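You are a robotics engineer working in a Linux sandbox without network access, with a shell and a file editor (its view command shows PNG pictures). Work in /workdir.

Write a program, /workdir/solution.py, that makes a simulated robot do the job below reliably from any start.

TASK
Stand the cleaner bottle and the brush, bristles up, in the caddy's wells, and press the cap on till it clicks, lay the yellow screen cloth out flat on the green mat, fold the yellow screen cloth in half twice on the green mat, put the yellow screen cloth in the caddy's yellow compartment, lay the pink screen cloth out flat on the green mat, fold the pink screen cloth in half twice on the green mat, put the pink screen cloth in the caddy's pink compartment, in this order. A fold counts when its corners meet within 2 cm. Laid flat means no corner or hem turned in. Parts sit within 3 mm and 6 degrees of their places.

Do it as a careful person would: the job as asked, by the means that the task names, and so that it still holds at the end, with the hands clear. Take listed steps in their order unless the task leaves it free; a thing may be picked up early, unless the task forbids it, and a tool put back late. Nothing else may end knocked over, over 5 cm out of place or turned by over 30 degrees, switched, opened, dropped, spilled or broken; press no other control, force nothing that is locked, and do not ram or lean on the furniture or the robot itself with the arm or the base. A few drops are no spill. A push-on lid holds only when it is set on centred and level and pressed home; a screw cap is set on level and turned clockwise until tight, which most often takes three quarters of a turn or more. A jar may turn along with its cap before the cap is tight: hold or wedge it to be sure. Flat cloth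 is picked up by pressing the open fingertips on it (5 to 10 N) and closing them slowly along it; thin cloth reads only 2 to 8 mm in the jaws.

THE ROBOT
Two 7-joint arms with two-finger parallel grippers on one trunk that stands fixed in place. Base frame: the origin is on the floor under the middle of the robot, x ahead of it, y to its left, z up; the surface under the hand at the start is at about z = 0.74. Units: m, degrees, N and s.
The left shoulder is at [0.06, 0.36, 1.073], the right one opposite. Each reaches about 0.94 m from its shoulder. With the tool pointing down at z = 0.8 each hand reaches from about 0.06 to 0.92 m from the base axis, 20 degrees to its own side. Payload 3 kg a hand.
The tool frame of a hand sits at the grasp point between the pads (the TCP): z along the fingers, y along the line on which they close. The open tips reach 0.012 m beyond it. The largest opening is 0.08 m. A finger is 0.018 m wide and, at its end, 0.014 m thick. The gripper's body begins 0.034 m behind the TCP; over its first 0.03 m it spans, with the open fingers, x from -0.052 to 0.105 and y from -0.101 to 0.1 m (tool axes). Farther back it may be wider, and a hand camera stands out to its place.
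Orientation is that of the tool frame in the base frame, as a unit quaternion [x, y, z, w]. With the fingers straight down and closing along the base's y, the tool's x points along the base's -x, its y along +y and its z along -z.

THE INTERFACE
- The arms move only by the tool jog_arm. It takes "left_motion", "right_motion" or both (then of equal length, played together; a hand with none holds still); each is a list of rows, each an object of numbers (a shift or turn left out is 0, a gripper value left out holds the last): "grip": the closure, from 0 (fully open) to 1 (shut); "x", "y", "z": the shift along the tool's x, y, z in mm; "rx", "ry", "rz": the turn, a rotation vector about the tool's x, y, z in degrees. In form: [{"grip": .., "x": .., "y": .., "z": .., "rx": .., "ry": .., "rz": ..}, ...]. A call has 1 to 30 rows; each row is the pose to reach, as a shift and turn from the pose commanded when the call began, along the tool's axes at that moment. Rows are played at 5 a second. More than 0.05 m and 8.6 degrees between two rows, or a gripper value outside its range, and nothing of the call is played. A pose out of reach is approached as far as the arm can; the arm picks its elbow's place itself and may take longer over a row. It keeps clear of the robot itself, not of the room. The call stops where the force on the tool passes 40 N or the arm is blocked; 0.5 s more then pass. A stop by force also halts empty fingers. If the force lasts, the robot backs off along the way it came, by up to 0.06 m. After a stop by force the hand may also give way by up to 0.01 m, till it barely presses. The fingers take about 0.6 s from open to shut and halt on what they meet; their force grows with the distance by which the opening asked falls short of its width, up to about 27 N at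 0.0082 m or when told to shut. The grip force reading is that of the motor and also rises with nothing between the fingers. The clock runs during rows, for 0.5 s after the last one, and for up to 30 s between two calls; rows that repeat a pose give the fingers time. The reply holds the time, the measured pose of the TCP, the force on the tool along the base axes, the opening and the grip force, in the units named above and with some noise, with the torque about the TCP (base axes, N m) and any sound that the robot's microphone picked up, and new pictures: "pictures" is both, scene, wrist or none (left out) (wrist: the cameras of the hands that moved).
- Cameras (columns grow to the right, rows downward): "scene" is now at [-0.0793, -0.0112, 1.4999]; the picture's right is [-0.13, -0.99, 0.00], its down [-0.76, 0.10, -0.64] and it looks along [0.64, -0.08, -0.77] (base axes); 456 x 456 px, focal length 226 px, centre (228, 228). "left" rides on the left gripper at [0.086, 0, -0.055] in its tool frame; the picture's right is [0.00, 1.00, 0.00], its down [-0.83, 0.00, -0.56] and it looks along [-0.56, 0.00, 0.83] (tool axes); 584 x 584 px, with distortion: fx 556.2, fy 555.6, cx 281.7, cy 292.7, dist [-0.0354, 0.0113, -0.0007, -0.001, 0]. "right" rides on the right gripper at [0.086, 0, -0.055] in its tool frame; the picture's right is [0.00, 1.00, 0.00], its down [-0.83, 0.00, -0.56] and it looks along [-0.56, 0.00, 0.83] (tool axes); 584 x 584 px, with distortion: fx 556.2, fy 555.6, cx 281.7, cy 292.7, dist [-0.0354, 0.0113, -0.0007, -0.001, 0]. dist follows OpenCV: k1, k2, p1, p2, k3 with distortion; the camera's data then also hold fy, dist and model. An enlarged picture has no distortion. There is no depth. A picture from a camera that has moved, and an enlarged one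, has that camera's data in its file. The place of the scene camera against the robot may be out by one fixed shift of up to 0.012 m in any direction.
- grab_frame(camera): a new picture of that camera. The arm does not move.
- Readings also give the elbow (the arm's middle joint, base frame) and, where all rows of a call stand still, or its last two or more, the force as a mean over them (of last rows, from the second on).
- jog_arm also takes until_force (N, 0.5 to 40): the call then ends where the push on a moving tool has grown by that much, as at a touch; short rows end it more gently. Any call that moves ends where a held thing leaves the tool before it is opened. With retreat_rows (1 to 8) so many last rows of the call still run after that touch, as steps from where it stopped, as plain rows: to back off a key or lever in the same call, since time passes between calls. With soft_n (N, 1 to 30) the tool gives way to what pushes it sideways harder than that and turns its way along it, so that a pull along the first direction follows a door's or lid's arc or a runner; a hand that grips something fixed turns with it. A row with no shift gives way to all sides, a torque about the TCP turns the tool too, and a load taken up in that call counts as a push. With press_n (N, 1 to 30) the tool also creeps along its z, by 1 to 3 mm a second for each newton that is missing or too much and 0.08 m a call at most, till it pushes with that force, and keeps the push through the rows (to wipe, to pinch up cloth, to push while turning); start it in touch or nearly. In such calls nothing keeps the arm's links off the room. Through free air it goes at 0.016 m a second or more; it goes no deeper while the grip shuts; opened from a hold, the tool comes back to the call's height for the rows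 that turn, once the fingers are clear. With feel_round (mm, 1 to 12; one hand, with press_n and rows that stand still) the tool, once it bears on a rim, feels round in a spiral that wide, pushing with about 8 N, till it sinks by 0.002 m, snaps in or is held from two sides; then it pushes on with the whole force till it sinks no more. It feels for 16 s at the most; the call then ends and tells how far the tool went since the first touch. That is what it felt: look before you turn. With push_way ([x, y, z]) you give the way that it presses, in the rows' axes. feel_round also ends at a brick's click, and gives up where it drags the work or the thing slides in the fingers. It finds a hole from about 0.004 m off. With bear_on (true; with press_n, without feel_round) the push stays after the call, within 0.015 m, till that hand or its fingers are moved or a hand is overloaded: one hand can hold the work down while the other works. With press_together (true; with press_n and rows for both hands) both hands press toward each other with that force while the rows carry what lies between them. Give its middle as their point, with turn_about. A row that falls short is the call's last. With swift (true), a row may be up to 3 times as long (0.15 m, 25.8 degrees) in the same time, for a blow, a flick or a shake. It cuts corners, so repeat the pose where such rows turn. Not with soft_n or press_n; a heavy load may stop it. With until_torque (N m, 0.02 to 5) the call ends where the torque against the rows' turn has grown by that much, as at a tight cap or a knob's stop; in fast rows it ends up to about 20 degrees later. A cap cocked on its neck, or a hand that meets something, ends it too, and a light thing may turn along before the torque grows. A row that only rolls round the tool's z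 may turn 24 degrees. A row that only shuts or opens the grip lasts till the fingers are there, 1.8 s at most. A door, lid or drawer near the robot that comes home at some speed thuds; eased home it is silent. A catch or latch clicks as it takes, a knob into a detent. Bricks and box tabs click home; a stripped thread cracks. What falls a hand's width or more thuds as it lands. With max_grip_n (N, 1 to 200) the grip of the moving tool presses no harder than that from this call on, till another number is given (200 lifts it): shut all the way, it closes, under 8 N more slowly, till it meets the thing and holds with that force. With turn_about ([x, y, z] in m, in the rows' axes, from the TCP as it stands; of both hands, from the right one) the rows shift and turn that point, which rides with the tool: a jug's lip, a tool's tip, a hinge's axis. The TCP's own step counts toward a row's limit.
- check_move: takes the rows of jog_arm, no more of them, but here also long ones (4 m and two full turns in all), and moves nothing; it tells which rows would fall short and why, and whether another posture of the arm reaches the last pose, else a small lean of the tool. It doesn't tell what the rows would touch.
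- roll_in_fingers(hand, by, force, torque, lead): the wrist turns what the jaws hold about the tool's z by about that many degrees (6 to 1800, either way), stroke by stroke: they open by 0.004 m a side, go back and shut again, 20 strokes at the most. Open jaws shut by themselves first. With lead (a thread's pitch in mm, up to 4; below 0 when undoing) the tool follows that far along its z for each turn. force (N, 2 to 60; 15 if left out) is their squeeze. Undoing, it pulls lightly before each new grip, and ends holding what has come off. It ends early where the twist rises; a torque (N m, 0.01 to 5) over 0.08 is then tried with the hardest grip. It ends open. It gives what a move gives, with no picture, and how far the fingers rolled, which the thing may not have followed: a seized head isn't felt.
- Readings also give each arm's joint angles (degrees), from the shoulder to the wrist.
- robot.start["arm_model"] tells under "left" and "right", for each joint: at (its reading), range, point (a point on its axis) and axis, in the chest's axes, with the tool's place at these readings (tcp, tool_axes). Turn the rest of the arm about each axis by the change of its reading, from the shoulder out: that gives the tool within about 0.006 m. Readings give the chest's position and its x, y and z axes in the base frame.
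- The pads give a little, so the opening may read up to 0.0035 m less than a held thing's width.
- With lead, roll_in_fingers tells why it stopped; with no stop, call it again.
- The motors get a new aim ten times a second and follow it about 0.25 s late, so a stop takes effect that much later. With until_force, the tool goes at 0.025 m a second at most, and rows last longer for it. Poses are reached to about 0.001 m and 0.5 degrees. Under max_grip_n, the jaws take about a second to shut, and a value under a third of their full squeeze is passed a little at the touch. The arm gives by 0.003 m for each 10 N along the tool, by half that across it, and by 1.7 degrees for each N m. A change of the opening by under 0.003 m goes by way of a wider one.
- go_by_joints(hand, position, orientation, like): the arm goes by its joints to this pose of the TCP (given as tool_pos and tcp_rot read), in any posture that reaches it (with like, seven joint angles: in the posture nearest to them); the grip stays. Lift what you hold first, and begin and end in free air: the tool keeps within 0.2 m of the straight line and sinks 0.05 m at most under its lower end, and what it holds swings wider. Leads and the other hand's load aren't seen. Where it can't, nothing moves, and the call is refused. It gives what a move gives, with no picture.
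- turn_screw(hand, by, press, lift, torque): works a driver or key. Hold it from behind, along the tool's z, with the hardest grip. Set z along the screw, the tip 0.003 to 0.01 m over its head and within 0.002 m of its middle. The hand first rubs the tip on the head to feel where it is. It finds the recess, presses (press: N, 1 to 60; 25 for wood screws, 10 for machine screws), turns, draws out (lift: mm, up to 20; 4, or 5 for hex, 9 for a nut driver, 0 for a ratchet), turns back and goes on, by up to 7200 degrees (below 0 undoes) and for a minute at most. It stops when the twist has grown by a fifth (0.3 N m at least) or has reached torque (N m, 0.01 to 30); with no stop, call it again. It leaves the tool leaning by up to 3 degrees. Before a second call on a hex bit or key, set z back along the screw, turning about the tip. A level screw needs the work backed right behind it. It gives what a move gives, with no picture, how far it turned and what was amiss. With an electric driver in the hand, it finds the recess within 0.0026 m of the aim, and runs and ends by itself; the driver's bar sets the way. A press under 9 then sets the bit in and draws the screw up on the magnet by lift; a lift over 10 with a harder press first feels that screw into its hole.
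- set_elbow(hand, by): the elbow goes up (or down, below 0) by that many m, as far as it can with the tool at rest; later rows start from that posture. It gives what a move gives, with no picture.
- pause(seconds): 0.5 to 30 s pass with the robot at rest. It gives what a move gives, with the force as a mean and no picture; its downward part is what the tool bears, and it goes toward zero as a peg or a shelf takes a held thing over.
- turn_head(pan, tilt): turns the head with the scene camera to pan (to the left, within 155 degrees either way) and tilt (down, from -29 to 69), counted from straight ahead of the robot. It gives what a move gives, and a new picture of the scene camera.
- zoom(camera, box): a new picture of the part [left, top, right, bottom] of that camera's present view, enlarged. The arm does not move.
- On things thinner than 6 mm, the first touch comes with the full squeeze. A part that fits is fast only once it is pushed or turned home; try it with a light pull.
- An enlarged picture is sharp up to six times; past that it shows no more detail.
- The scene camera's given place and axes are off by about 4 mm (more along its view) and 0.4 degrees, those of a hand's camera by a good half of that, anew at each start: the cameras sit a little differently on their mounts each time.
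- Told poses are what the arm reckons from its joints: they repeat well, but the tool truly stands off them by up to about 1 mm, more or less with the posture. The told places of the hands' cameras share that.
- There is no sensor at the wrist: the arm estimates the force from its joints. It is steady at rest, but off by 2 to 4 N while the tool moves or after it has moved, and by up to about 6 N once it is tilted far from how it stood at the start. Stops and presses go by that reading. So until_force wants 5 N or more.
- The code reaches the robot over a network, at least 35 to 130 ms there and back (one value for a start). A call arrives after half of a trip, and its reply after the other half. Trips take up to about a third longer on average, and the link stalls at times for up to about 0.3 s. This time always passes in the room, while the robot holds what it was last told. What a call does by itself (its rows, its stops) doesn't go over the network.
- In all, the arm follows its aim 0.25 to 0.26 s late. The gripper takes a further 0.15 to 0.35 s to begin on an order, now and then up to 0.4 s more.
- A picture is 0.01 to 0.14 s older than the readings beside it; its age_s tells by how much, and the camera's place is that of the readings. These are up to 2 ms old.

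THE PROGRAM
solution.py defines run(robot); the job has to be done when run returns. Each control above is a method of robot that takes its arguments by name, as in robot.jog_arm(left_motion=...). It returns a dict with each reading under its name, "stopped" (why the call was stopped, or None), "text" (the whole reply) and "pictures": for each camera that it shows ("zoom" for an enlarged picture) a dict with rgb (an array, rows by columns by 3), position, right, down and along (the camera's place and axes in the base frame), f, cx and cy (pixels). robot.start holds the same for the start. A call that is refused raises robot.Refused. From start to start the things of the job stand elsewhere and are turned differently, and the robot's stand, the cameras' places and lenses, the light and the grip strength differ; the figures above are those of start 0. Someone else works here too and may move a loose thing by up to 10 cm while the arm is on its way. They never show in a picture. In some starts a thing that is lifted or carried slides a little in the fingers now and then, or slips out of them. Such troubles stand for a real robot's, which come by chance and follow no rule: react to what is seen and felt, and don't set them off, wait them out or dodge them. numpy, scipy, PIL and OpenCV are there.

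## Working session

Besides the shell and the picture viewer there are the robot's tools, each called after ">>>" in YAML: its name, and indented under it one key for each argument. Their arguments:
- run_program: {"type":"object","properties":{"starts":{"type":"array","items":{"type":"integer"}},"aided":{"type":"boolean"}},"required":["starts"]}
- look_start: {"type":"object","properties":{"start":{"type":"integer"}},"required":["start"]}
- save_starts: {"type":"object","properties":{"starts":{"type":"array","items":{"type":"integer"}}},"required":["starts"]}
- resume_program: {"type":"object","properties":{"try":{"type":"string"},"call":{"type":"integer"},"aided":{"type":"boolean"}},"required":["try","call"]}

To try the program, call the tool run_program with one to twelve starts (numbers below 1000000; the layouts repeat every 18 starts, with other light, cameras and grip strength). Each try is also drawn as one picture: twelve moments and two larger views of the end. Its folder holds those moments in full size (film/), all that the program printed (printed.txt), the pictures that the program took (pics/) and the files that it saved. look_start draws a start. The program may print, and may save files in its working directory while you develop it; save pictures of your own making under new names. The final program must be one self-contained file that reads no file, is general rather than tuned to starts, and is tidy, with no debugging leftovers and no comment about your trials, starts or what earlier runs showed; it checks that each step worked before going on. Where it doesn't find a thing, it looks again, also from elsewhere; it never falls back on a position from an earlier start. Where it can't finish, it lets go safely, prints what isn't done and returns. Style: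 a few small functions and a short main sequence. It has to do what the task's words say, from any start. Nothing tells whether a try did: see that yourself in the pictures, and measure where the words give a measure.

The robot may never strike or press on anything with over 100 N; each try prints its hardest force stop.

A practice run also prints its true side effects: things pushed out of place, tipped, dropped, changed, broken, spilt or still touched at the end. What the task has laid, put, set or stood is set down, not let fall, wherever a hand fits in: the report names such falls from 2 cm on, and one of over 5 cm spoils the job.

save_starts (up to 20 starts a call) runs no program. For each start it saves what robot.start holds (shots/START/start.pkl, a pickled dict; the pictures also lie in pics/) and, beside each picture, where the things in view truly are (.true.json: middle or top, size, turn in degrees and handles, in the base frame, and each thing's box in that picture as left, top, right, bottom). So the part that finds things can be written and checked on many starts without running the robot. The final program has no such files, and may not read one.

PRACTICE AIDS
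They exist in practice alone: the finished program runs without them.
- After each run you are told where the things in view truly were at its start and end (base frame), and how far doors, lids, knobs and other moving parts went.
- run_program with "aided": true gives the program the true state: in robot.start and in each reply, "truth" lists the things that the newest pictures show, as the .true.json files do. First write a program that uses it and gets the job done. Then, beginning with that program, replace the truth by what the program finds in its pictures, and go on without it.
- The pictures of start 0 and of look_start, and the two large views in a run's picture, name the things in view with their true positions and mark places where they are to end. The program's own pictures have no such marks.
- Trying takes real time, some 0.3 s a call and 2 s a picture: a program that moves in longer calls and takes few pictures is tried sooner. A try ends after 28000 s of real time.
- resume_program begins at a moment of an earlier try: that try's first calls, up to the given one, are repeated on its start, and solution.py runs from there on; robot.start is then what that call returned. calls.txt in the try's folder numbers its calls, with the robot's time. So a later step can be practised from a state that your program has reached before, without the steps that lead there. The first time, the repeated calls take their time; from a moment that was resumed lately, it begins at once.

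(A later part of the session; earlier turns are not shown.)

```bash
cd /workdir; cat dev/skills.py
```

```text
# ---------------------------------------------------------------- the work place

SHOULDER = {hand: np.array([0.06, 0.36 * side, 1.073]) for hand, side in SIDE.items()}
ELBOW_UP = [10, 10, 0, 125, 0, 55, -80]     # joint angles


def view_pose(centre, height, yaw, pitch=-30):
    """The hand pose whose camera looks at a point of the table from that height."""
    turn = attitude(yaw, pitch)
    along = turn.apply([-0.56, 0, 0.83])
    camera = np.array([*centre[:2], TABLE]) + along * height / along[2]
    return (*(camera - turn.apply([0.086, 0, -0.055])), yaw, pitch, 0)


def strain(hand, place):
    """By how much a pose, or a place on the table, lies beyond the reach of a hand."""
    pose = np.r_[place, (0, 0, TOUCH, 0, 0, 0)[len(place):]]
    axis = attitude(*pose[3:]).apply(UP) if pose[4:].any() else -UP
    wrist = pose[:3] - 0.207 * axis - SHOULDER[hand]
    stretch = np.hypot(np.linalg.norm(np.cross(wrist, axis)) - 0.088, wrist @ axis) - 0.711
    return max(stretch, 0.24 - dist(pose, SHOULDER[hand]), 0.27 - pose[0])


def in_reach(hand, place):
    return strain(hand, place) < 0


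def pair(middle, angle, gap, z, pitch=0):
    """Poses of two hands side by side, cameras outward, the pair facing angle."""
    return {hand: (*(middle + side * towards(angle + 90) * gap / 2), z, angle - 90 * side, pitch, 0)
            for hand, side in SIDE.items()}


def leaning(poses, ahead, roll):
    """The same poses with the fingers pointing that many degrees ahead."""
    return {hand: (*pose[:5], roll * np.sign(towards(pose[3] + 90) @ ahead)) for hand, pose in poses.items()}


def in_turn(*pairs):
    return {hand: [poses[hand] for poses in pairs] for hand in SIDE}


def pair_angle(left, right):
    return wrap(heading(np.subtract(left[:2], right[:2])) - 90)


def lean(gap):
    """Hands that work close together lean apart."""
    return float(np.clip((0.16 - gap) * 250, 0, 15))


class Bench(Arms):
    """The arms together with what has been found out about the work place."""

    def __init__(self, robot):
        super().__init__(robot)
        self.errors = {}        # of the hand cameras' mounts
        self.mat = None         # near edge, far edge, left edge
        self.caddy = None       # x, y, and the heading from the yellow to the pink compartment
        self.places = {}        # where each part and cloth was last seen or put
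        self.other = None       # outline of the cloth that waits its turn

    def picture(self, hand):
        return corrected(self.state['pictures'][hand], self.errors.get(hand, np.zeros(6)))

    def calibrate(self, centre):
        views = []
        for turn, height, pitch in ((50, 0.3, 0), (0, 0.47, -8), (-50, 0.3, 0)):
            self.move({hand: [view_pose(centre, height, turn - 90 * side, pitch)] for hand, side in SIDE.items()},
                      smooth=2, opening=0.08, pictures='wrist')
            views += [(hand, self.state['pictures'][hand]) for hand in SIDE]
        self.errors = mount_errors(views, centre)

    def find_bearings(self):
        """Finds the mat and the caddy with the head's camera, then more closely with those of the hands."""
        pic = self.state['pictures']['scene']
        for pan in (0, -25, 25, None):
            self.mat = mat_bounds(pic, (0.65, 0), 0.75)
            self.caddy, match = caddy_pose(pic, (0.65, -0.15), 0.5)
            if self.mat is not None and match > 0.25:
                break
            if pan is None:
                raise Failed('the mat and the caddy are not to be seen')
            self.move({hand: [(0.45, 0.6 * side, 1.1)] for hand, side in SIDE.items()})
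            pic = self.robot.turn_head(pan=pan, tilt=48)['pictures']['scene']
        near, right, left = self.room()
        for name in COMPARTMENTS:
            ring = self.outline_in(pic, name, (near + 0.2, left))
            self.places[name] = np.array([near + 0.2, left]) if ring is None else ring.mean(axis=0)
        self.calibrate(np.array([near + 0.15, right + 0.14]))
        end = ((self.mat[0] + self.mat[1]) / 2, self.mat[2] - 0.2)
        self.move({'left': [view_pose(end, 0.6, -90)], 'right': [self.rest_pose('right')]}, pictures='wrist')
        closer = mat_bounds(self.picture('left'), end, 0.33)
        if closer is not None:
            self.mat = np.where(abs(closer - self.mat) < 0.04, closer, self.mat)

    def look_at_caddy(self, *first_view):
        """Finds the caddy anew with the right hand's camera from (height, yaw, pitch), and gives the picture."""
        self.untwist()
        self.park('left')
        for view in (first_view, (0.58, 90, -10), (0.58, 45, -10)):
            self.move({'right': [view_pose(self.caddy, *view)]}, opening=0.08, pictures='wrist')
            pic = self.picture('right')
            caddy, match = caddy_pose(pic, self.caddy, 0.3)
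            if match > 0.4:
                self.caddy = caddy
                return balanced(pic, caddy)
        raise Failed('the caddy is not to be seen')

    def well(self, part):
        return in_caddy(self.caddy, part.well)

    def caddy_corners(self, margin=0.0):
        return in_caddy(self.caddy, rectangle((0, 0), 0.195 + margin, 0.128 + margin))

    def room(self):
        """The free part of the mat: its near, right and left bounds."""
        return max(self.mat[0] + 0.02, 0.38), self.caddy_corners()[:, 1].max() + 0.04, self.mat[2] - 0.16

    def placed(self, figure):
        """The shift that brings a figure into the free part of the mat, as near to both arms as may be."""
        near, right, left = self.room()
        low, high = np.min(figure, axis=0), np.max(figure, axis=0)
        return np.array([near - low[0], max(right - low[1], min(-(low[1] + high[1]) / 2, left - high[1]))])

    def rest_pose(self, hand):
        y = self.room()[1] - 0.2 if hand == 'right' else max(self.room()[1] + 0.35, 0.3)
        return (0.53, y, 1.03, -90 * SIDE[hand], 0, 0)

    def park(self, hand):
        if not self.is_at(hand, self.rest_pose(hand)):
            self.move({hand: [self.rest_pose(hand)]})

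    def untwist(self):
        """Sets right an empty arm whose elbow has wandered aside, before it meets a joint's limit or the other arm."""
        for hand in SIDE:
            joints, pose = self.state[hand + '_joint angles'], self.rest_pose(hand)
            if abs(joints[2]) > 25 or joints[3] < 20:
                self.move({hand: [(KEEP, KEEP, max(self.pose(hand)[2], 1.0))]})
                try:
                    self.state = self.robot.go_by_joints(hand=hand, position=[float(v) for v in pose[:3]], like=ELBOW_UP,
                                                         orientation=attitude(*pose[3:]).as_quat().tolist())
                except self.robot.Refused as why:
                    note(self, 'REFUSED', hand, joints, why)
                self.aims[hand] = self.measured(hand)

    def outline_in(self, pic, name, centre):
        """The largest outline of a colour on the mat to the left of the caddy."""
        self.plan = plan = Plan(pic, centre, 0.36, TABLE + 0.002)
        bounds = [(self.mat[0] - 0.03, self.caddy[1]), (self.mat[1] + 0.1, self.mat[2] + 0.03)]
        within = cv2.rectangle(np.zeros(plan.rgb.shape[:2], np.uint8), *plan.pixels(bounds).tolist(), 1, -1)
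        cv2.fillPoly(within, [plan.pixels(self.caddy_corners(-0.005))], 0)
        return largest(plan, cv2.morphologyEx(colour(plan.rgb, name), cv2.MORPH_CLOSE, np.ones((3, 3), np.uint8)) & within)

    def cloth_outline(self, name, centre, height):
        """The cloth's outline as the left hand's camera sees it from above, and whether it is seen whole."""
        views = [view_pose(centre + 0.1 * height * towards(yaw), height, yaw) for yaw in (-90, -115, -140, -165)]
        self.untwist()
        self.move({'left': [min(views, key=lambda view: max(strain('left', view), -0.04))], 'right': [self.rest_pose('right')]},
                  opening=0.08, pictures='wrist')
        pic = self.picture('left')
        ring = self.outline_in(pic, name, centre)
        if ring is None:
            return None, False
        u, v = project(pic, np.c_[ring, np.full(len(ring), TABLE)]).T
        across = abs(u - pic['cx'])
        return ring, not np.any((across > 274) | (v < 6) | (v > 576) | ((v > 420) & (across > 188)))

    def find_cloth(self, name, height=0.52):
        """The cloth's outline, looked for where it should be and then all over the mat. None if it is not there."""
        near, right, left = self.room()
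        others = [np.array([x, y]) for y in (left, right + 0.1) for x in (near + 0.28, near + 0.1)]
        centre = self.places[name]
        for _ in range(7):
            ring, whole = self.cloth_outline(name, np.array([np.clip(centre[0], 0.42, 0.74), centre[1]]), height)
            if whole or ring is None and not others:
                break
            centre, height = others.pop(0) if ring is None else (ring.min(axis=0) + ring.max(axis=0)) / 2, 0.58
        if ring is not None:
            self.places[name] = ring.mean(axis=0)
            seen(self, name, ring)
        return ring

    def cloth_in_caddy(self, name):
        plan = Plan(self.look_at_caddy(0.47, 90, -26), self.caddy, 0.28, FLOOR + 0.004)
        within = cv2.fillPoly(np.zeros(plan.rgb.shape[:2], np.uint8), [plan.pixels(self.caddy_corners(0.03))], 1)
        ring = largest(plan, cv2.morphologyEx(colour(plan.rgb, name) & within, cv2.MORPH_OPEN, disc(19)))
        seen(self, name, ring, plan)
        return ring

    def on_mat(self, points, margin):
        return all(self.mat[0] - margin < x < self.mat[1] + margin and y < self.mat[2] + margin for x, y in points)

    def can_pinch(self, hand, spot):
        fingers = [spot.at + towards(spot.across) * offset for offset in (-0.04, 0, 0.04)]
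        blocks = [self.caddy_corners(0.008)] + ([] if self.other is None else [self.other])
        return (in_reach(hand, spot.at) and in_reach(hand, spot.at + spot.shift) and self.on_mat(fingers, 0.014)
                and all(depth_in(block, finger) < -0.012 for block in blocks for finger in fingers))

    def can_hold(self, spots):
        left, right = spots['left'].at, spots['right'].at
        angle, gap = pair_angle(left, right), dist(left, right)
        yaws = [wrap(spots[hand].across + 90, angle - 90 * side, 180) for hand, side in SIDE.items()]
        twist = max(abs(yaw - angle + 90 * side) for yaw, side in zip(yaws, SIDE.values()))
        return (abs(angle) < (62 if gap > 0.2 else 50) and gap > 0.095 + 0.002 * twist
                and all(abs(yaw + 80 * side) < 90 for yaw, side in zip(yaws, SIDE.values()))
                and all(self.can_pinch(hand, spot) for hand, spot in spots.items()))


# ---------------------------------------------------------------- handling cloth

def slide(bench, shifts, last, step, force):
    """Presses the fingertips on the cloth and takes them to another opening in steps, each hand shifting along."""
    ends = {hand: bench.pose(hand)[:2] + shift for hand, shift in shifts.items()}
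    for _ in range(3):
        firsts = {hand: bench.width(hand) for hand in shifts}
        counts = {hand: int(abs(last - opening) / step + 0.5) for hand, opening in firsts.items()}
        rows = np.arange(-5, max(counts.values()) + 2)
        paths, openings = {}, {}
        for hand, end in ends.items():
            pose, parts = bench.pose(hand), np.clip(rows / max(counts[hand], 1), 0, 1)
            paths[hand] = np.array([[*(pose[:2] + part * (end - pose[:2])), *pose[2:]] for part in parts])
            if dist(end, pose) < 0.001 * counts[hand]:
                paths[hand][-2::-2, 3] += 0.6      # a row without any motion would wait for the fingers
            openings[hand] = [None] * 5 + list(np.linspace(firsts[hand], last, counts[hand] + 1)[1:])
        reply = bench.play(paths, openings, press_n=force, max_grip_n=200)
        if not reply['stopped'] or all(abs(bench.width(hand) - last) < 0.005 for hand in shifts):
            break


def squeeze(bench, hands, rise, ease=0.003):
    """Eases the fingertips off the mat, shuts them and lifts. Cloth that is squeezed and pressed at once rears up."""
    eased = {hand: np.r_[bench.pose(hand)[:2], bench.measured(hand)[2] + ease, bench.pose(hand)[3:]] for hand in hands}
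    paths = {hand: [pose + (0, 0, rise * part, 0, 0, 0) for part in (0, 0, 0, 0.3, 1)] for hand, pose in eased.items()}
    for openings in ([None, 0], [0], [0]):
        if not bench.play(paths, dict.fromkeys(hands, openings), max_grip_n=P['grip'])['stopped']:
            break


def holding(bench, hands):
    return [hand for hand in hands if bench.width(hand) > 0.0009]


def hover(bench, spots, span):
    """Brings the open hands over their spots. True if they get there."""
    angle, pitch = 0, 0
    if len(spots) == 2:
        angle, pitch = pair_angle(spots['left'].at, spots['right'].at), lean(dist(spots['left'].at, spots['right'].at))
    for hand in set(SIDE) - set(spots):
        bench.park(hand)
    yaws = {hand: wrap(spot.across + 90, angle - (90 if len(spots) == 2 else 80) * SIDE[hand], 180) for hand, spot in spots.items()}
    return bench.go({hand: (*spot.at, TOUCH + 0.07, yaws[hand], pitch, 0) for hand, spot in spots.items()}, opening=span, max_grip_n=200)


def pinch(bench, spots, span=SPAN, force=7, rise=0.025, step=0.008, ajar=0.013):
    """Presses the open fingertips on the cloth, closes them slowly and lifts a little. True if every hand has cloth."""
    bench.move({hand: [(*spot.at, TOUCH + 0.008)] for hand, spot in spots.items()}, speed=0.16)
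    slide(bench, {hand: spot.shift * (1 - ajar / span) for hand, spot in spots.items()}, ajar, step, force)
    squeeze(bench, spots, rise)
    return len(holding(bench, spots)) == len(spots)


def smooth_out(bench, shifts, span, force):
    """Opens the fingers while they press on the cloth, which spreads what they had pinched up, and lifts them."""
    slide(bench, shifts, span, span / 5, force)
    bench.move({hand: [(KEEP, KEEP, TOUCH + 0.08)] for hand in shifts})


def put_back(bench, spots, span=SPAN):
    if all(dist(bench.pose(hand), spot.at + spot.shift) < 0.02 and bench.pose(hand)[2] < TOUCH + 0.05
           for hand, spot in spots.items()):
        bench.move({hand: [(KEEP, KEEP, TOUCH + 0.005)] for hand in spots}, speed=0.08)
        smooth_out(bench, {hand: -spot.shift for hand, spot in spots.items()}, span, 7)


def let_down(bench):
    """Sets down the cloth that still hangs from a hand, and gives its new middle."""
    near, right, left = bench.room()
    for hand in holding(bench, [hand for hand in SIDE if bench.width(hand) < 0.03]):
        other = other_hand(hand)
        x, y = near + 0.12, right + (0.34 if hand == 'left' else 0.06)
        bench.move({hand: [(KEEP, KEEP, 1.1), (x, y - 0.25 * SIDE[hand], 1.1), (x, y, TOUCH + 0.012)],
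                    other: [(KEEP, KEEP, 1.1), bench.rest_pose(other), ()]}, smooth=3)
        bench.move({hand: [()]}, opening=0.06)
        bench.move({hand: [(KEEP, KEEP, TOUCH + 0.08)]})
    return np.array([near + 0.12, right + 0.2])


def drag_out(bench, ring, first, last, skip=0):
    """Lifts the cloth by one tip and draws it along the mat from first to last. Gives its new middle."""
    middle = ring.mean(axis=0)
    ranked = sorted(tips(ring), key=lambda tip: -tip.corner - 4 * dist(tip.at, middle))
    spots = [spot for tip in ranked for spot in tip_spots(tip)] + [edge_spot(ring, i) for i in range(0, len(ring), 20)]
    choices = [(hand, spot) for hand in SIDE for spot in spots if bench.can_pinch(hand, spot)]
    if not choices:
        raise Failed('no part of the cloth can be reached')
    hand, spot = choices[skip % len(choices)]
    show(bench, {hand: spot}, 'drag')
    if not (hover(bench, {hand: spot}, SPAN) and pinch(bench, {hand: spot})):
        note(bench, 'MISS', bench.width(hand))
        put_back(bench, {hand: spot})
        return None
    if hand == 'right':
        return let_down(bench)
    over = middle if in_reach(hand, middle) else spot.at
    bench.move({hand: [(*over, 1.0), (*over, 1.16), (*first, 1.16, -90)]}, smooth=4)
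    bench.move({hand: [(*(first + 0.36 * (last - first)), 1.04), (*(first + 0.87 * (last - first)), 0.81),
                       (*last, TOUCH + 0.01)]}, speed=0.19, smooth=3)
    bench.move({hand: [()]}, opening=0.06)
    bench.move({hand: [(KEEP, KEEP, TOUCH + 0.08)]})
    return (first + last) / 2


def lay_course(bench, hold, gap, top):
    """Where a held cloth is laid: the pair's angle, the way of the drag, its length and end, and the cloth's middle."""
    held = pair_angle(hold.spots['left'].at, hold.spots['right'].at)
    way = -1 if hold.body is None or hold.body @ towards(held) > 0 else 1
    side = SIDE.get(hold.corner_hand, 1)
    courses = []
    for angle in (35 * side, 0) if hold.corner_hand and hold.length < 0.17 else (0,):
        ahead, across = way * towards(angle), side * towards(angle + 90)
        if hold.body is None:
            figure = [across * (gap / 2 + 0.03), -across * (gap / 2 + 0.03), ahead * 0.08, -ahead * 0.22]
        else:
            corner = across * (gap / 2 + 0.014) + ahead * 0.085
            figure = [corner - a * across - b * ahead for a in (0, min(gap + 0.07, SIZE)) for b in (0, SIZE)]
        end = bench.placed(figure)
        runs = [run for run in np.arange(0.1, top - TABLE, 0.01)
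                if all(in_reach(hand, pose) for hand, pose in pair(end - ahead * run, angle, gap, top).items())]
        runs *= all(in_reach(hand, pose) for hand, pose in pair(end + ahead * 0.04, angle, gap, TOUCH).items())
        courses.append((angle, ahead, max(runs, default=0.1), end, end + (np.min(figure, axis=0) + np.max(figure, axis=0)) / 2))
    return max(courses, key=lambda course: min(course[2], 0.27))


def spread(bench, hold, span):
    """Lifts the cloth in two hands, pulls it taut and lays it down with its body trailing. Gives its new middle."""
    spots = {hand: widened(spot, span) for hand, spot in hold.spots.items()}
    draw(bench)
    if not (hover(bench, spots, span) and pinch(bench, spots, span)):
        note(bench, 'MISS', bench.width('left'), bench.width('right'))
        put_back(bench, spots, span)
        return None
    left, right = bench.pose('left')[:2], bench.pose('right')[:2]
    gap = dist(left, right)
    pitch, top = lean(gap), 1.04 if hold.length > 0.22 and hold.body is not None else 1.1
    angle, ahead, run, end, middle = lay_course(bench, hold, max(gap, hold.length), top)
    start, over = end - ahead * run, (left + right) / 2 + (0 if hold.body is None else 0.08 * hold.body)
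    bench.move(in_turn(pair(over, pair_angle(left, right), gap, 0.97, pitch), pair(start, angle, gap, top, pitch)), smooth=4)
    if len(holding(bench, SIDE)) == 2:
        bench.move(in_turn(pair(start, angle, max(gap, hold.length) + 0.05, top, pitch)), speed=0.025, until_force=5)
    note(bench, 'gap', round(gap, 3), round(dist(bench.pose('left'), bench.pose('right')), 3), 'run', round(run, 2), bench.width('left'), bench.width('right'))
    gap = dist(bench.pose('left'), bench.pose('right'))
    low = TOUCH + P['h']
    course = [(run, top), (0.66 * run, TABLE + 0.72 * (top - TABLE)), (0.08, 0.81), (0.03, low), (0, low)]
    if len(holding(bench, SIDE)) == 2:
        bench.move(in_turn(*[leaning(pair(end - ahead * back, angle, gap, z, pitch), ahead, P['tilt'] * (z < 0.85)) for back, z in course]), speed=0.16, smooth=4, pictures=P['pics'])
    if len(holding(bench, SIDE)) < 2:
        note(bench, 'LOST', bench.width('left'), bench.width('right'))
        return let_down(bench)
    bench.move(in_turn(leaning(pair(end, angle, gap, TOUCH + 0.005, pitch), ahead, P['tilt']),
                       pair(end + ahead * 0.003, angle, gap, TOUCH + 0.002, pitch)), speed=0.04, pictures=P['pics'])
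    note(bench, 'down', bench.pose('left')[:2].round(3).tolist(), bench.pose('right')[:2].round(3).tolist(), ahead.round(2).tolist())
    smooth_out(bench, dict.fromkeys(SIDE, ahead * P['fwd']), 0.08, 5)
    return middle


def nip(bench, at, yaw, span, shift, roll=0):
    """A pinch of the right hand, which leans away from the caddy's wells. True if it has cloth."""
    above = (*at, TOUCH + 0.14, yaw, -12, roll)
    bench.park('left')
    if not bench.go({'right': above}, opening=span, max_grip_n=200):
        return False
    bench.move({'right': [(*at, TOUCH + 0.014)]})
    slide(bench, {'right': shift}, 0.012, 0.004, 5)
    squeeze(bench, ['right'], 0.004, 0.002)
    return bool(holding(bench, ['right']))


def fetch_back(bench, name):
    """Takes a cloth out of the caddy and lays it on the mat."""
    for attempt in range(4):
        ring = bench.cloth_in_caddy(name)
        if ring is None:
            return
        show(bench, {}, 'fetch')
        places = [in_caddy(bench.caddy, np.add(middle, offset)) for middle in COMPARTMENTS.values()
                  for offset in product((-0.035, 0, 0.035), (0, 0.03, 0.06))]
        at = sorted(places, key=lambda place: -depth_in(ring, place))[attempt]
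        if nip(bench, at, bench.caddy[2] + 90, 0.06, np.zeros(2)):
            bench.places[name] = let_down(bench)
            return
        bench.move({'right': [(KEEP, KEEP, TOUCH + 0.14)]})


def on_the_mat(bench, name):
    """The cloth's outline on the mat; it is fetched if it lies in the caddy."""
    ring = bench.find_cloth(name)
    if ring is None:
        fetch_back(bench, name)
        ring = bench.find_cloth(name)
    if ring is None:
        raise Failed(f'the {name} cloth is not to be found')
    return ring


def turn_on_mat(bench, ring, angle):
    """Turns the cloth about its middle under the open fingertips and shifts it within reach. Gives its new middle."""
    middle = centre_of(ring)
    turned = (ring - middle) @ np.array([towards(angle), towards(angle + 90)])
    goal = bench.placed(turned)
    pivot = np.maximum(goal, (goal[0], bench.room()[1] + np.linalg.norm(turned, axis=1).max() - 0.04))
    bench.park('right')
    if bench.go({'left': (*middle, TOUCH + 0.07, -85 - angle / 2, 0, 0)}, opening=0.08):
        bench.move({'left': [(KEEP, KEEP, TOUCH + 0.008)]}, speed=0.16)
        bench.play({'left': [bench.pose('left')] * 5}, press_n=5)
        bench.move({'left': [pivot, (*pivot, KEEP, -85 + angle / 2), goal]}, speed=0.08, press_n=5)
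        bench.move({'left': [(KEEP, KEEP, TOUCH + 0.08)]})
    return goal


def ranked_holds(ring, crosswise, tried):
    """All ways to take the cloth in two hands, the best first. tried: the way into the cloth from a hem that was of no use."""
    found = tips(ring)
    holds = [*corner_holds(ring, found), *hem_holds(ring, found), *(cross_holds(ring, found) if crosswise else ())]
    holds = [hold._replace(worth=hold.worth * 0.4) if hold.body is not None and hold.body @ tried > 0.7 else hold for hold in holds]
    return sorted((hold for hold in holds if hold.worth > 0.11), key=lambda hold: -hold.worth)


def worth_turning(ring, best, handy):
    """Whether a hem that the hands can't get at promises much more than the best one that they can."""
    return (best.body is not None and best.worth > max(0.6, 1.3 * handy[0].worth if handy else 0)
            and depth_in(ring, centre_of(ring)) > 0.055 and in_reach('left', centre_of(ring)))


def lay_flat(bench, name):
    """Opens the cloth out step by step until it lies flat where it can be folded. Gives its corners."""
    misses, stalls, widest, crosswise, turned, laid = 0, 0, 0, True, False, np.zeros(2)
    for step in range(P['rounds']):
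        ring = on_the_mat(bench, name)
        corners = quad(ring)
        if has_shape(ring, SIZE, SIZE, 0.011 + P['slack'] * step) and bench.on_mat(corners, 0.004) and first_creases(bench, corners):
            return corners
        if area(ring) > widest + 0.002:
            stalls, widest = 0, area(ring)
        elif not misses and not turned:
            stalls += 1
        holds = ranked_holds(ring, crosswise, laid * (stalls > 0)) if misses < 4 and stalls < 4 else []
        handy = [hold for hold in holds if bench.can_hold(hold.spots)]
        turned = bool(holds) and not turned and worth_turning(ring, holds[0], handy)
        if turned:
            show(bench, holds[0].spots, f'turn{-heading(holds[0].body):.0f}')
            bench.places[name], laid = turn_on_mat(bench, ring, -heading(holds[0].body)), np.zeros(2)
            continue
        if handy:
            hold = handy[min(misses // 2, len(handy) - 1)]
            show(bench, hold.spots, f'{"x" if hold.body is None else "h" if hold.corner_hand else "c"}{hold.worth:.1f}')
            middle = spread(bench, hold, SPAN + 0.014 * (misses % 2))
            laid = np.zeros(2) if hold.body is None or middle is None else np.array([np.sign(hold.body[0]), 0])
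        else:
            near, right, left = bench.room()
            first = np.array([near + 0.1, max(right + 0.02, -0.16)])
            middle = drag_out(bench, ring, first, np.array([near + 0.1, min(first[1] + 0.42, left + 0.08)]), misses)
            widest = 0
        misses = misses + 1 if middle is None else 0
        if middle is not None:
            bench.places[name], crosswise = middle, not handy or hold.body is not None
    raise Failed(f'the {name} cloth does not come to lie flat')


def move_aside(bench, name):
    """Gathers the cloth that has to wait at the mat's far left if it is in the other's way."""
    near, right, left = bench.room()
    x, y = min(bench.mat[1] - 0.1, 0.8), bench.mat[2] - 0.085
    for attempt in range(3):
        ring = on_the_mat(bench, name)
        if attempt == 2 or not np.any((ring[:, 0] < near + 0.33) & (ring[:, 1] < min(right + 0.38, left - 0.04))):
            break
        if drag_out(bench, ring, np.array([x - 0.08, y]), np.array([x + 0.02, y]), attempt) is not None:
            bench.places[name] = np.array([x - 0.04, y])
    show(bench, {}, 'aside')
    return ring
```

```bash
cd /workdir; cat dev/things.py dev/kit.py dev/logger.py dev/v0.py; cat dev/ed.py
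```

```text
# ---------------------------------------------------------------- finding the mat, the caddy and its parts

FLOOR, RIM = TABLE + 0.004, TABLE + 0.036       # of the caddy
COMPARTMENTS = {'yellow': (-0.097, 0.0275), 'pink': (0.097, 0.0275)}        # in the caddy's own axes

# sections: heights and radii in mm from the bottom up, and whether the section shows the colour
Part = namedtuple('Part', 'name colour sections grip_height grip_width well')
BOTTLE = Part('bottle', 'blue', [(1, 18, 28, 18, 1), (28, 18, 66, 18, 0), (66, 18, 80, 18, 1), (80, 18, 91, 12, 1),
                                 (91, 10, 102, 10, 0), (102, 6.5, 118, 6.5, 0)], 0.1045, 0.02, (-0.08, -0.097))
BRUSH = Part('brush', 'wood', [(1, 14, 52, 14, 1), (52, 14, 65, 14, 0), (65, 12, 93, 15, 0)], 0.064, 0.028, (0.03, -0.097))
CAP = Part('cap', 'blue', [(0, 13.2, 32.5, 13.2, 1)], 0.022, 0.0265, None)

Sighting = namedtuple('Sighting', 'foot axis match')
UP = np.array([0.0, 0.0, 1.0])


def mat_bounds(pic, centre, half):
    """Near, far and left edge of as much of the mat as a picture shows."""
    plan = Plan(pic, centre, half, step=half / 300)
    mask = cv2.morphologyEx(colour(plan.rgb, 'green'), cv2.MORPH_CLOSE, np.ones((5, 5), np.uint8))
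    points = plan.points(np.argwhere(cv2.morphologyEx(mask, cv2.MORPH_OPEN, np.ones((5, 5), np.uint8)))[:, ::-1])
    if len(points) * plan.step ** 2 < 0.05:
        return None
    return np.array([*np.percentile(points[:, 0], [0.5, 99.5]), np.percentile(points[:, 1], 99.7)])


def in_caddy(caddy, points):
    """Base frame places of points given in the axes of a caddy at (x, y, angle)."""
    return caddy[:2] + np.asarray(points) @ np.array([towards(caddy[2]), towards(caddy[2] + 90)])


def rectangle(middle, half_x, half_y):
    return np.asarray(middle) + np.array([(-1, -1), (1, -1), (1, 1), (-1, 1)]) * (half_x, half_y)


def printed_frame(name, margin=0.0):
    corners = rectangle(COMPARTMENTS[name], 0.0815 + margin, 0.079 + margin)
    return np.linspace(corners, np.roll(corners, -1, axis=0), 30, endpoint=False).reshape(-1, 2)


def caddy_pose(pic, centre, half):
    """The caddy's (x, y, angle) by the coloured frames on its floor, and how well they match, from 0 to 1."""
    plan = Plan(pic, centre, half, FLOOR, half / 250)
    masks = {name: colour(plan.rgb, name).astype(np.float32) for name in COMPARTMENTS}

    def match(poses, blurred):
        total = 0
        for name, mask in blurred.items():
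            for margin, weight in ((0, 0.5), (0.013, -0.5)):
                cells = (poses[:, None, :2] + in_caddy(np.r_[0, 0, poses[0, 2]], printed_frame(name, margin)) - plan.origin) / plan.step
                total = total + weight * map_coordinates(mask, cells.transpose(2, 0, 1), order=1).mean(axis=1)
        return total

    def blur(width):
        return {name: cv2.GaussianBlur(mask, (0, 0), width / plan.step) for name, mask in masks.items()}

    coarse, fine = blur(0.005), blur(0.003)
    grid = np.stack(np.meshgrid(*[np.arange(0.1 - half, half - 0.1, 0.012)] * 2), axis=-1).reshape(-1, 2) + centre[:2]
    grid = grid[match_seeds(plan, masks, grid)]
    if not len(grid):
        return None, 0.0
    poses = [np.c_[grid, np.full(len(grid), angle)] for angle in range(-40, 41, 4)]
    start = np.vstack(poses)[np.argmax(np.concatenate([match(batch, coarse) for batch in poses]))]
    best = descend(lambda pose: -match(pose[None], fine)[0], start, [0.004, 0.004, 1.5])
    return best, float(match(best[None], masks)[0])


def match_seeds(plan, masks, grid):
    """Which places have both colours close by."""
    u, v = plan.pixels(grid).T
    return np.all([cv2.distanceTransform((mask == 0).astype(np.uint8), cv2.DIST_L2, 3)[v, u] * plan.step < 0.05
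                   for mask in masks.values()], axis=0)


def descend(cost, start, steps):
    simplex = np.vstack([np.zeros(len(steps)), np.eye(len(steps))])
    found = minimize(lambda x: cost(start + x * steps), simplex[0], method='Nelder-Mead',
                     options={'initial_simplex': simplex, 'xatol': 0.02, 'fatol': 1, 'maxfev': 150})
    return start + found.x * steps


def balanced(pic, caddy):
    """The picture with its colours scaled so that the caddy is a middle grey."""
    points = in_caddy(caddy, list(product(np.linspace(-0.19, 0.19, 30), np.linspace(-0.12, 0.12, 20))))
    pixels = project(pic, np.c_[points, np.full(len(points), FLOOR)]).astype(int)
    u, v = pixels[np.all((pixels >= 0) & (pixels < len(pic['rgb'])), axis=1)].T
    grey = np.median(pic['rgb'][v, u] if len(u) > 20 else pic['rgb'].reshape(-1, 3), axis=0)
    return {**pic, 'rgb': pic['rgb'] * (110 / (grey + 1))}


def sunk(part):
    """What shows of a part that stands in its well."""
    depth = (RIM - FLOOR) * 1000
    return part._replace(sections=[(max(low, depth), *rest) for low, *rest in part.sections if rest[1] > depth])


def painted(pic, part, foot, axis):
    """The part as the camera would see it: 2 where it has its colour, 1 elsewhere on it."""
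    side = unit(np.cross(axis, [0.3, 0.5, 0.1]))
    angles = np.linspace(0, 2 * np.pi, 20, endpoint=False)[:, None]
    circle = np.cos(angles) * side + np.sin(angles) * np.cross(axis, side)
    rings = np.array([section[:4] for section in part.sections]).reshape(-1, 2, 1, 1) / 1000
    pixels = project(pic, foot + rings[:, 0] * axis + rings[:, 1] * circle).reshape(len(part.sections), -1, 2)
    image = np.zeros(pic['rgb'].shape[:2], np.uint8)
    for section, points in zip(part.sections, pixels):
        cv2.fillConvexPoly(image, cv2.convexHull(np.round(points * 16).astype(np.int32)), 1 + section[4], shift=4)
    return image


def agreement(mask, image):
    """From 0 to 1: how well the coloured pixels on and around a painted part agree with it."""
    x, y, width, height = cv2.boundingRect(image)
    window = np.s_[max(y - 8, 0):y + height + 8, max(x - 8, 0):x + width + 8]
    mask, image = mask[window] > 0, image[window]
    around = (cv2.dilate(image, np.ones((13, 13), np.uint8)) > 0) & (image == 0)
    return np.sum(mask & (image == 2)) / (np.sum(image == 2) + np.sum(mask & around) + 50)


def sight(pic, part, near, behind=(), base=FLOOR):
    """Where a part stands in a picture. behind: painted things of the same colour, to be left out."""
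    mask = cv2.morphologyEx(colour(pic['rgb'], part.colour), cv2.MORPH_OPEN, np.ones((3, 3), np.uint8))
    for image in behind:
        mask[cv2.dilate(image, np.ones((9, 9), np.uint8)) > 0] = 0
    stats, middles = cv2.connectedComponentsWithStats(mask)[2:]
    blobs = [middles[i] for i in 1 + np.argsort(-stats[1:, cv2.CC_STAT_AREA])[:30]]
    blobs = [blob for blob in blobs if dist(on_plane(pic, blob, base)[0], near) < 0.4][:4]
    heights = [(low + high) / 2000 for low, _, high, _, coloured in part.sections if coloured]
    seeds = [on_plane(pic, blob, base + height)[0] for blob in blobs for height in heights]

    def cost(place):
        return -agreement(mask, painted(pic, part, np.r_[place, base], UP))
    found = [descend(cost, seed, [0.004, 0.004]) for seed in sorted(seeds, key=cost)[:2]]
    return max((Sighting(np.r_[place, base], UP, -cost(place)) for place in found), key=lambda s: s.match, default=None)


# ---------------------------------------------------------------- bottle, brush and cap

HOVER = FLOOR + 0.155       # TCP height from which the fingers clear every part
VIEWS = ((0.44, 90, -10), (0.36, 50, 8), (0.36, 115, 8), (0.4, 10, -10))       # height, yaw, pitch
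ASIDE = sorted((0.0027 * (i * towards(0) + j * towards(60)) for i, j in product(range(-2, 3), repeat=2)), key=np.linalg.norm)


def height_of(part):
    return part.sections[-1][2] / 1000


def in_well(bench, part, place):
    return dist(place, bench.well(part)) < 0.012


def parts_seen(bench, pic):
    """The parts that stand upright, by name."""
    found, behind = {}, []
    for part in (BOTTLE, BRUSH, CAP):
        shapes = [part, sunk(part)] if part.well else [part]
        sights = [sight(pic, shape, bench.caddy, behind) for shape in shapes]
        sights = [s for s, shape in zip(sights, shapes) if s and s.match > 0.6
                  and (not part.well or (shape is not part) == in_well(bench, part, s.foot))]
        if sights:
            found[part.name] = sights[0].foot
            behind.append(painted(pic, part, sights[0].foot, UP))
    check(bench, 'parts', found)
    bench.places.update(found)
    return found


def survey(bench, wanted):
    """Looks over the caddy, from one side after another until the wanted part is seen. Gives its place."""
    for view in VIEWS:
        found = parts_seen(bench, bench.look_at_caddy(*view))
        if wanted.name in found:
            return found[wanted.name]
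    raise Failed(f'the {wanted.name} is not to be seen standing')


def others_than(bench, part):
    """Place and top of the other tall parts."""
    return [(bench.places[other.name][:2], FLOOR + height_of(other)) for other in (BOTTLE, BRUSH)
            if other is not part and other.name in bench.places]


def free_yaw(bench, part, place):
    """The hand's heading that keeps it clear of taller parts, and its fingers of the caddy's walls."""
    z = place[2] + part.grip_height
    taller = [at - place[:2] for at, top in others_than(bench, part) if top > z + 0.025]
    walls = [in_caddy(bench.caddy, rectangle(middle, 0.096, 0.094)) for middle in COMPARTMENTS.values() if z < RIM + 0.015]

    def clearance(yaw):
        ahead, across = towards(yaw), towards(yaw + 90)
        gaps = [max(way @ ahead - 0.052, -way @ ahead - 0.105, abs(way @ across) - 0.101) - 0.013 for way in taller]
        gaps += [abs(depth_in(wall, place[:2] + across * offset)) - 0.012 for wall in walls for offset in (-0.03, 0.03)]
        return min(gaps + [0.02]) - abs(yaw - 90) * 1e-5
    return max(range(0, 161, 10), key=clearance)


def held(bench):
    return bench.width('right') > 0.008


def take(bench, part):
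    """Takes a standing part from above, after a last look from close by. True if it is in the fingers."""
    for _ in range(3):
        place = bench.places[part.name]
        bench.move({'right': [(*place[:2], HOVER, free_yaw(bench, part, place), 0, 0)]}, opening=0.08, pictures='wrist')
        if part.name not in parts_seen(bench, balanced(bench.picture('right'), bench.caddy)):
            return False
        if dist(place, bench.places[part.name]) < 0.015:
            break
    place = bench.places[part.name]
    reply = bench.move({'right': [(*place[:2], HOVER - 0.005), (*place[:2], FLOOR + part.grip_height)]},
                       speed=0.1, opening=part.grip_width + 0.018)
    if not reply['stopped']:
        bench.move({'right': [()]}, opening=0, max_grip_n=200)
    if abs(bench.width('right') - part.grip_width) < 0.006:
        return True
    let_go(bench, part)
    return False


def let_go(bench, part):
    bench.move({'right': [()]}, opening=part.grip_width + 0.018)
    bench.move({'right': [(KEEP, KEEP, max(HOVER, bench.pose('right')[2] + 0.04))]})


def carry(bench, part, goal, over):
    """Brings the held part over the goal, its foot just above the height over and the parts on its way."""
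    way = np.linspace(bench.pose('right')[:2], goal[:2], 20)
    tops = [top for at, top in others_than(bench, part) if np.linalg.norm(way - at, axis=1).min() < 0.06]
    z = max(over, *tops, RIM) + 0.014 + part.grip_height
    bench.move({'right': [(KEEP, KEEP, z), (*goal[:2], z, free_yaw(bench, part, goal))]}, speed=0.12, smooth=2, pictures=P['kitpics'])


def lower(bench, part, z):
    """Lowers the held part until it bears on something. Gives how far its foot then is above z."""
    bench.move({'right': [(KEEP, KEEP, z + part.grip_height - 0.003)]}, speed=0.025, until_force=6)
    note(bench, 'lowered', round(bench.pose('right')[2] - part.grip_height - z, 4), bench.state.get('heard'))
    return bench.pose('right')[2] - part.grip_height - z


def fit(bench, part, goal, over, sits):
    """Tries the held part at the goal and round about it until it sits; else it is put back. Then it is let go."""
    origin, done = bench.places[part.name], False
    carry(bench, part, goal, over)
    for aside in ASIDE[:19 if part.well else 7]:
        if not held(bench):
            break
        if aside.any():
            z = max(bench.pose('right')[2], over + part.grip_height) + 0.006
            bench.move({'right': [(KEEP, KEEP, z), goal[:2] + aside]}, speed=0.05)
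        done = held(bench) and sits(lower(bench, part, goal[2]))
        if done:
            break
    if held(bench) and not done:
        carry(bench, part, origin, over)
        lower(bench, part, FLOOR)
    let_go(bench, part)
    return done


def stand_in_well(bench, part):
    for _ in range(6):
        if in_well(bench, part, survey(bench, part)):
            return
        if take(bench, part):
            fit(bench, part, np.r_[bench.well(part), FLOOR], RIM, lambda gap: gap < 0.02 and held(bench))
    raise Failed(f'the {part.name} does not go into its well')


def press_cap_on(bench):
    def clicks(_):
        if 'snap' not in bench.sounds and held(bench):
            bench.play({'right': [bench.pose('right')] * 5}, press_n=25, feel_round=5)
            note(bench, 'felt', round(bench.pose('right')[2] - CAP.grip_height - FLOOR - 0.09, 4), bench.state.get('heard'))
        return 'snap' in bench.sounds

    for _ in range(5):
        survey(bench, CAP)
        bench.sounds = ''
        if take(bench, CAP) and fit(bench, CAP, bench.places['bottle'] + UP * 0.09, FLOOR + height_of(BOTTLE), clicks):
            return
    raise Failed('the cap does not click on')

import json as _json, time as _time
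class Logged:
    """Development wrapper: writes every call and reply to log.jsonl."""
    def __init__(self, robot):
        self._r = robot; self.start = robot.start; self.Refused = robot.Refused
        self._f = open('log.jsonl', 'w'); self._n = 0; self._t = 0; self.last_truth = robot.start.get('truth')
    def note(self, *a):
        self._f.write(_json.dumps({'note': ' '.join(str(x) for x in a), 'n': self._n}) + '\n'); self._f.flush()
    def __getattr__(self, name):
        fn = getattr(self._r, name)
        def call(**kw):
            if self._t > P['cap']: P['cap'] = 1e9; raise Failed('time cap')
            r = fn(**kw); self._t = r.get('time', self._t)
            self._n += 1
            if r.get('truth'): self.last_truth = r['truth']
            d = {k: v for k, v in r.items() if k not in ('pictures', 'truth', 'arm_model')}
            if r.get('truth'): d['truth'] = [t for t in r['truth'] if 'shirt' not in t['name']]
            a = {k: (v if not k.endswith('_motion') else [len(v), v[-1]]) for k, v in kw.items()}
            self._f.write(_json.dumps({'n': self._n, 'call': name, 'args': a, 'reply': d, 'pics': list(r.get('pictures') or {})}, default=lambda o: np.asarray(o).tolist()) + '\n'); self._f.flush()
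            return r
        return call

def layout(robot):
    L = {0: [0.689, -0.432], 1: [0.597, -0.235], 2: [0.675, -0.334], 3: [0.591, -0.241], 4: [0.638, -0.298], 5: [0.726, -0.244], 6: [0.636, -0.284], 7: [0.521, -0.233], 8: [0.7, -0.334], 9: [0.605, -0.295], 10: [0.677, -0.184], 11: [0.591, -0.297], 12: [0.635, -0.235], 13: [0.727, -0.235], 14: [0.576, -0.256], 15: [0.693, -0.237], 16: [0.58, -0.187], 17: [0.58, -0.352]}
    c = [a for a in robot.start['truth'] if a['name'] == 'cleaning caddy'][0]['centre'][:2]
    return min(L, key=lambda i: abs(L[i][0] - c[0]) + abs(L[i][1] - c[1]))

def vary(robot):
    pass
S, F, C, K, M, O, T = ('/workdir/dev/' + n + '.py' for n in 'skills fold cloth kit main core things'.split())
def sub(f, a, b, n=1):
    s = open(f).read(); assert a in s, (f, a); open(f, 'w').write(s.replace(a, b) if n == 0 else s.replace(a, b, n))
def between(f, a, b, new):
    s = open(f).read(); i = s.index(a); j = s.index(b, i + 1) if b else len(s); open(f, 'w').write(s[:i] + new + s[j:])
```

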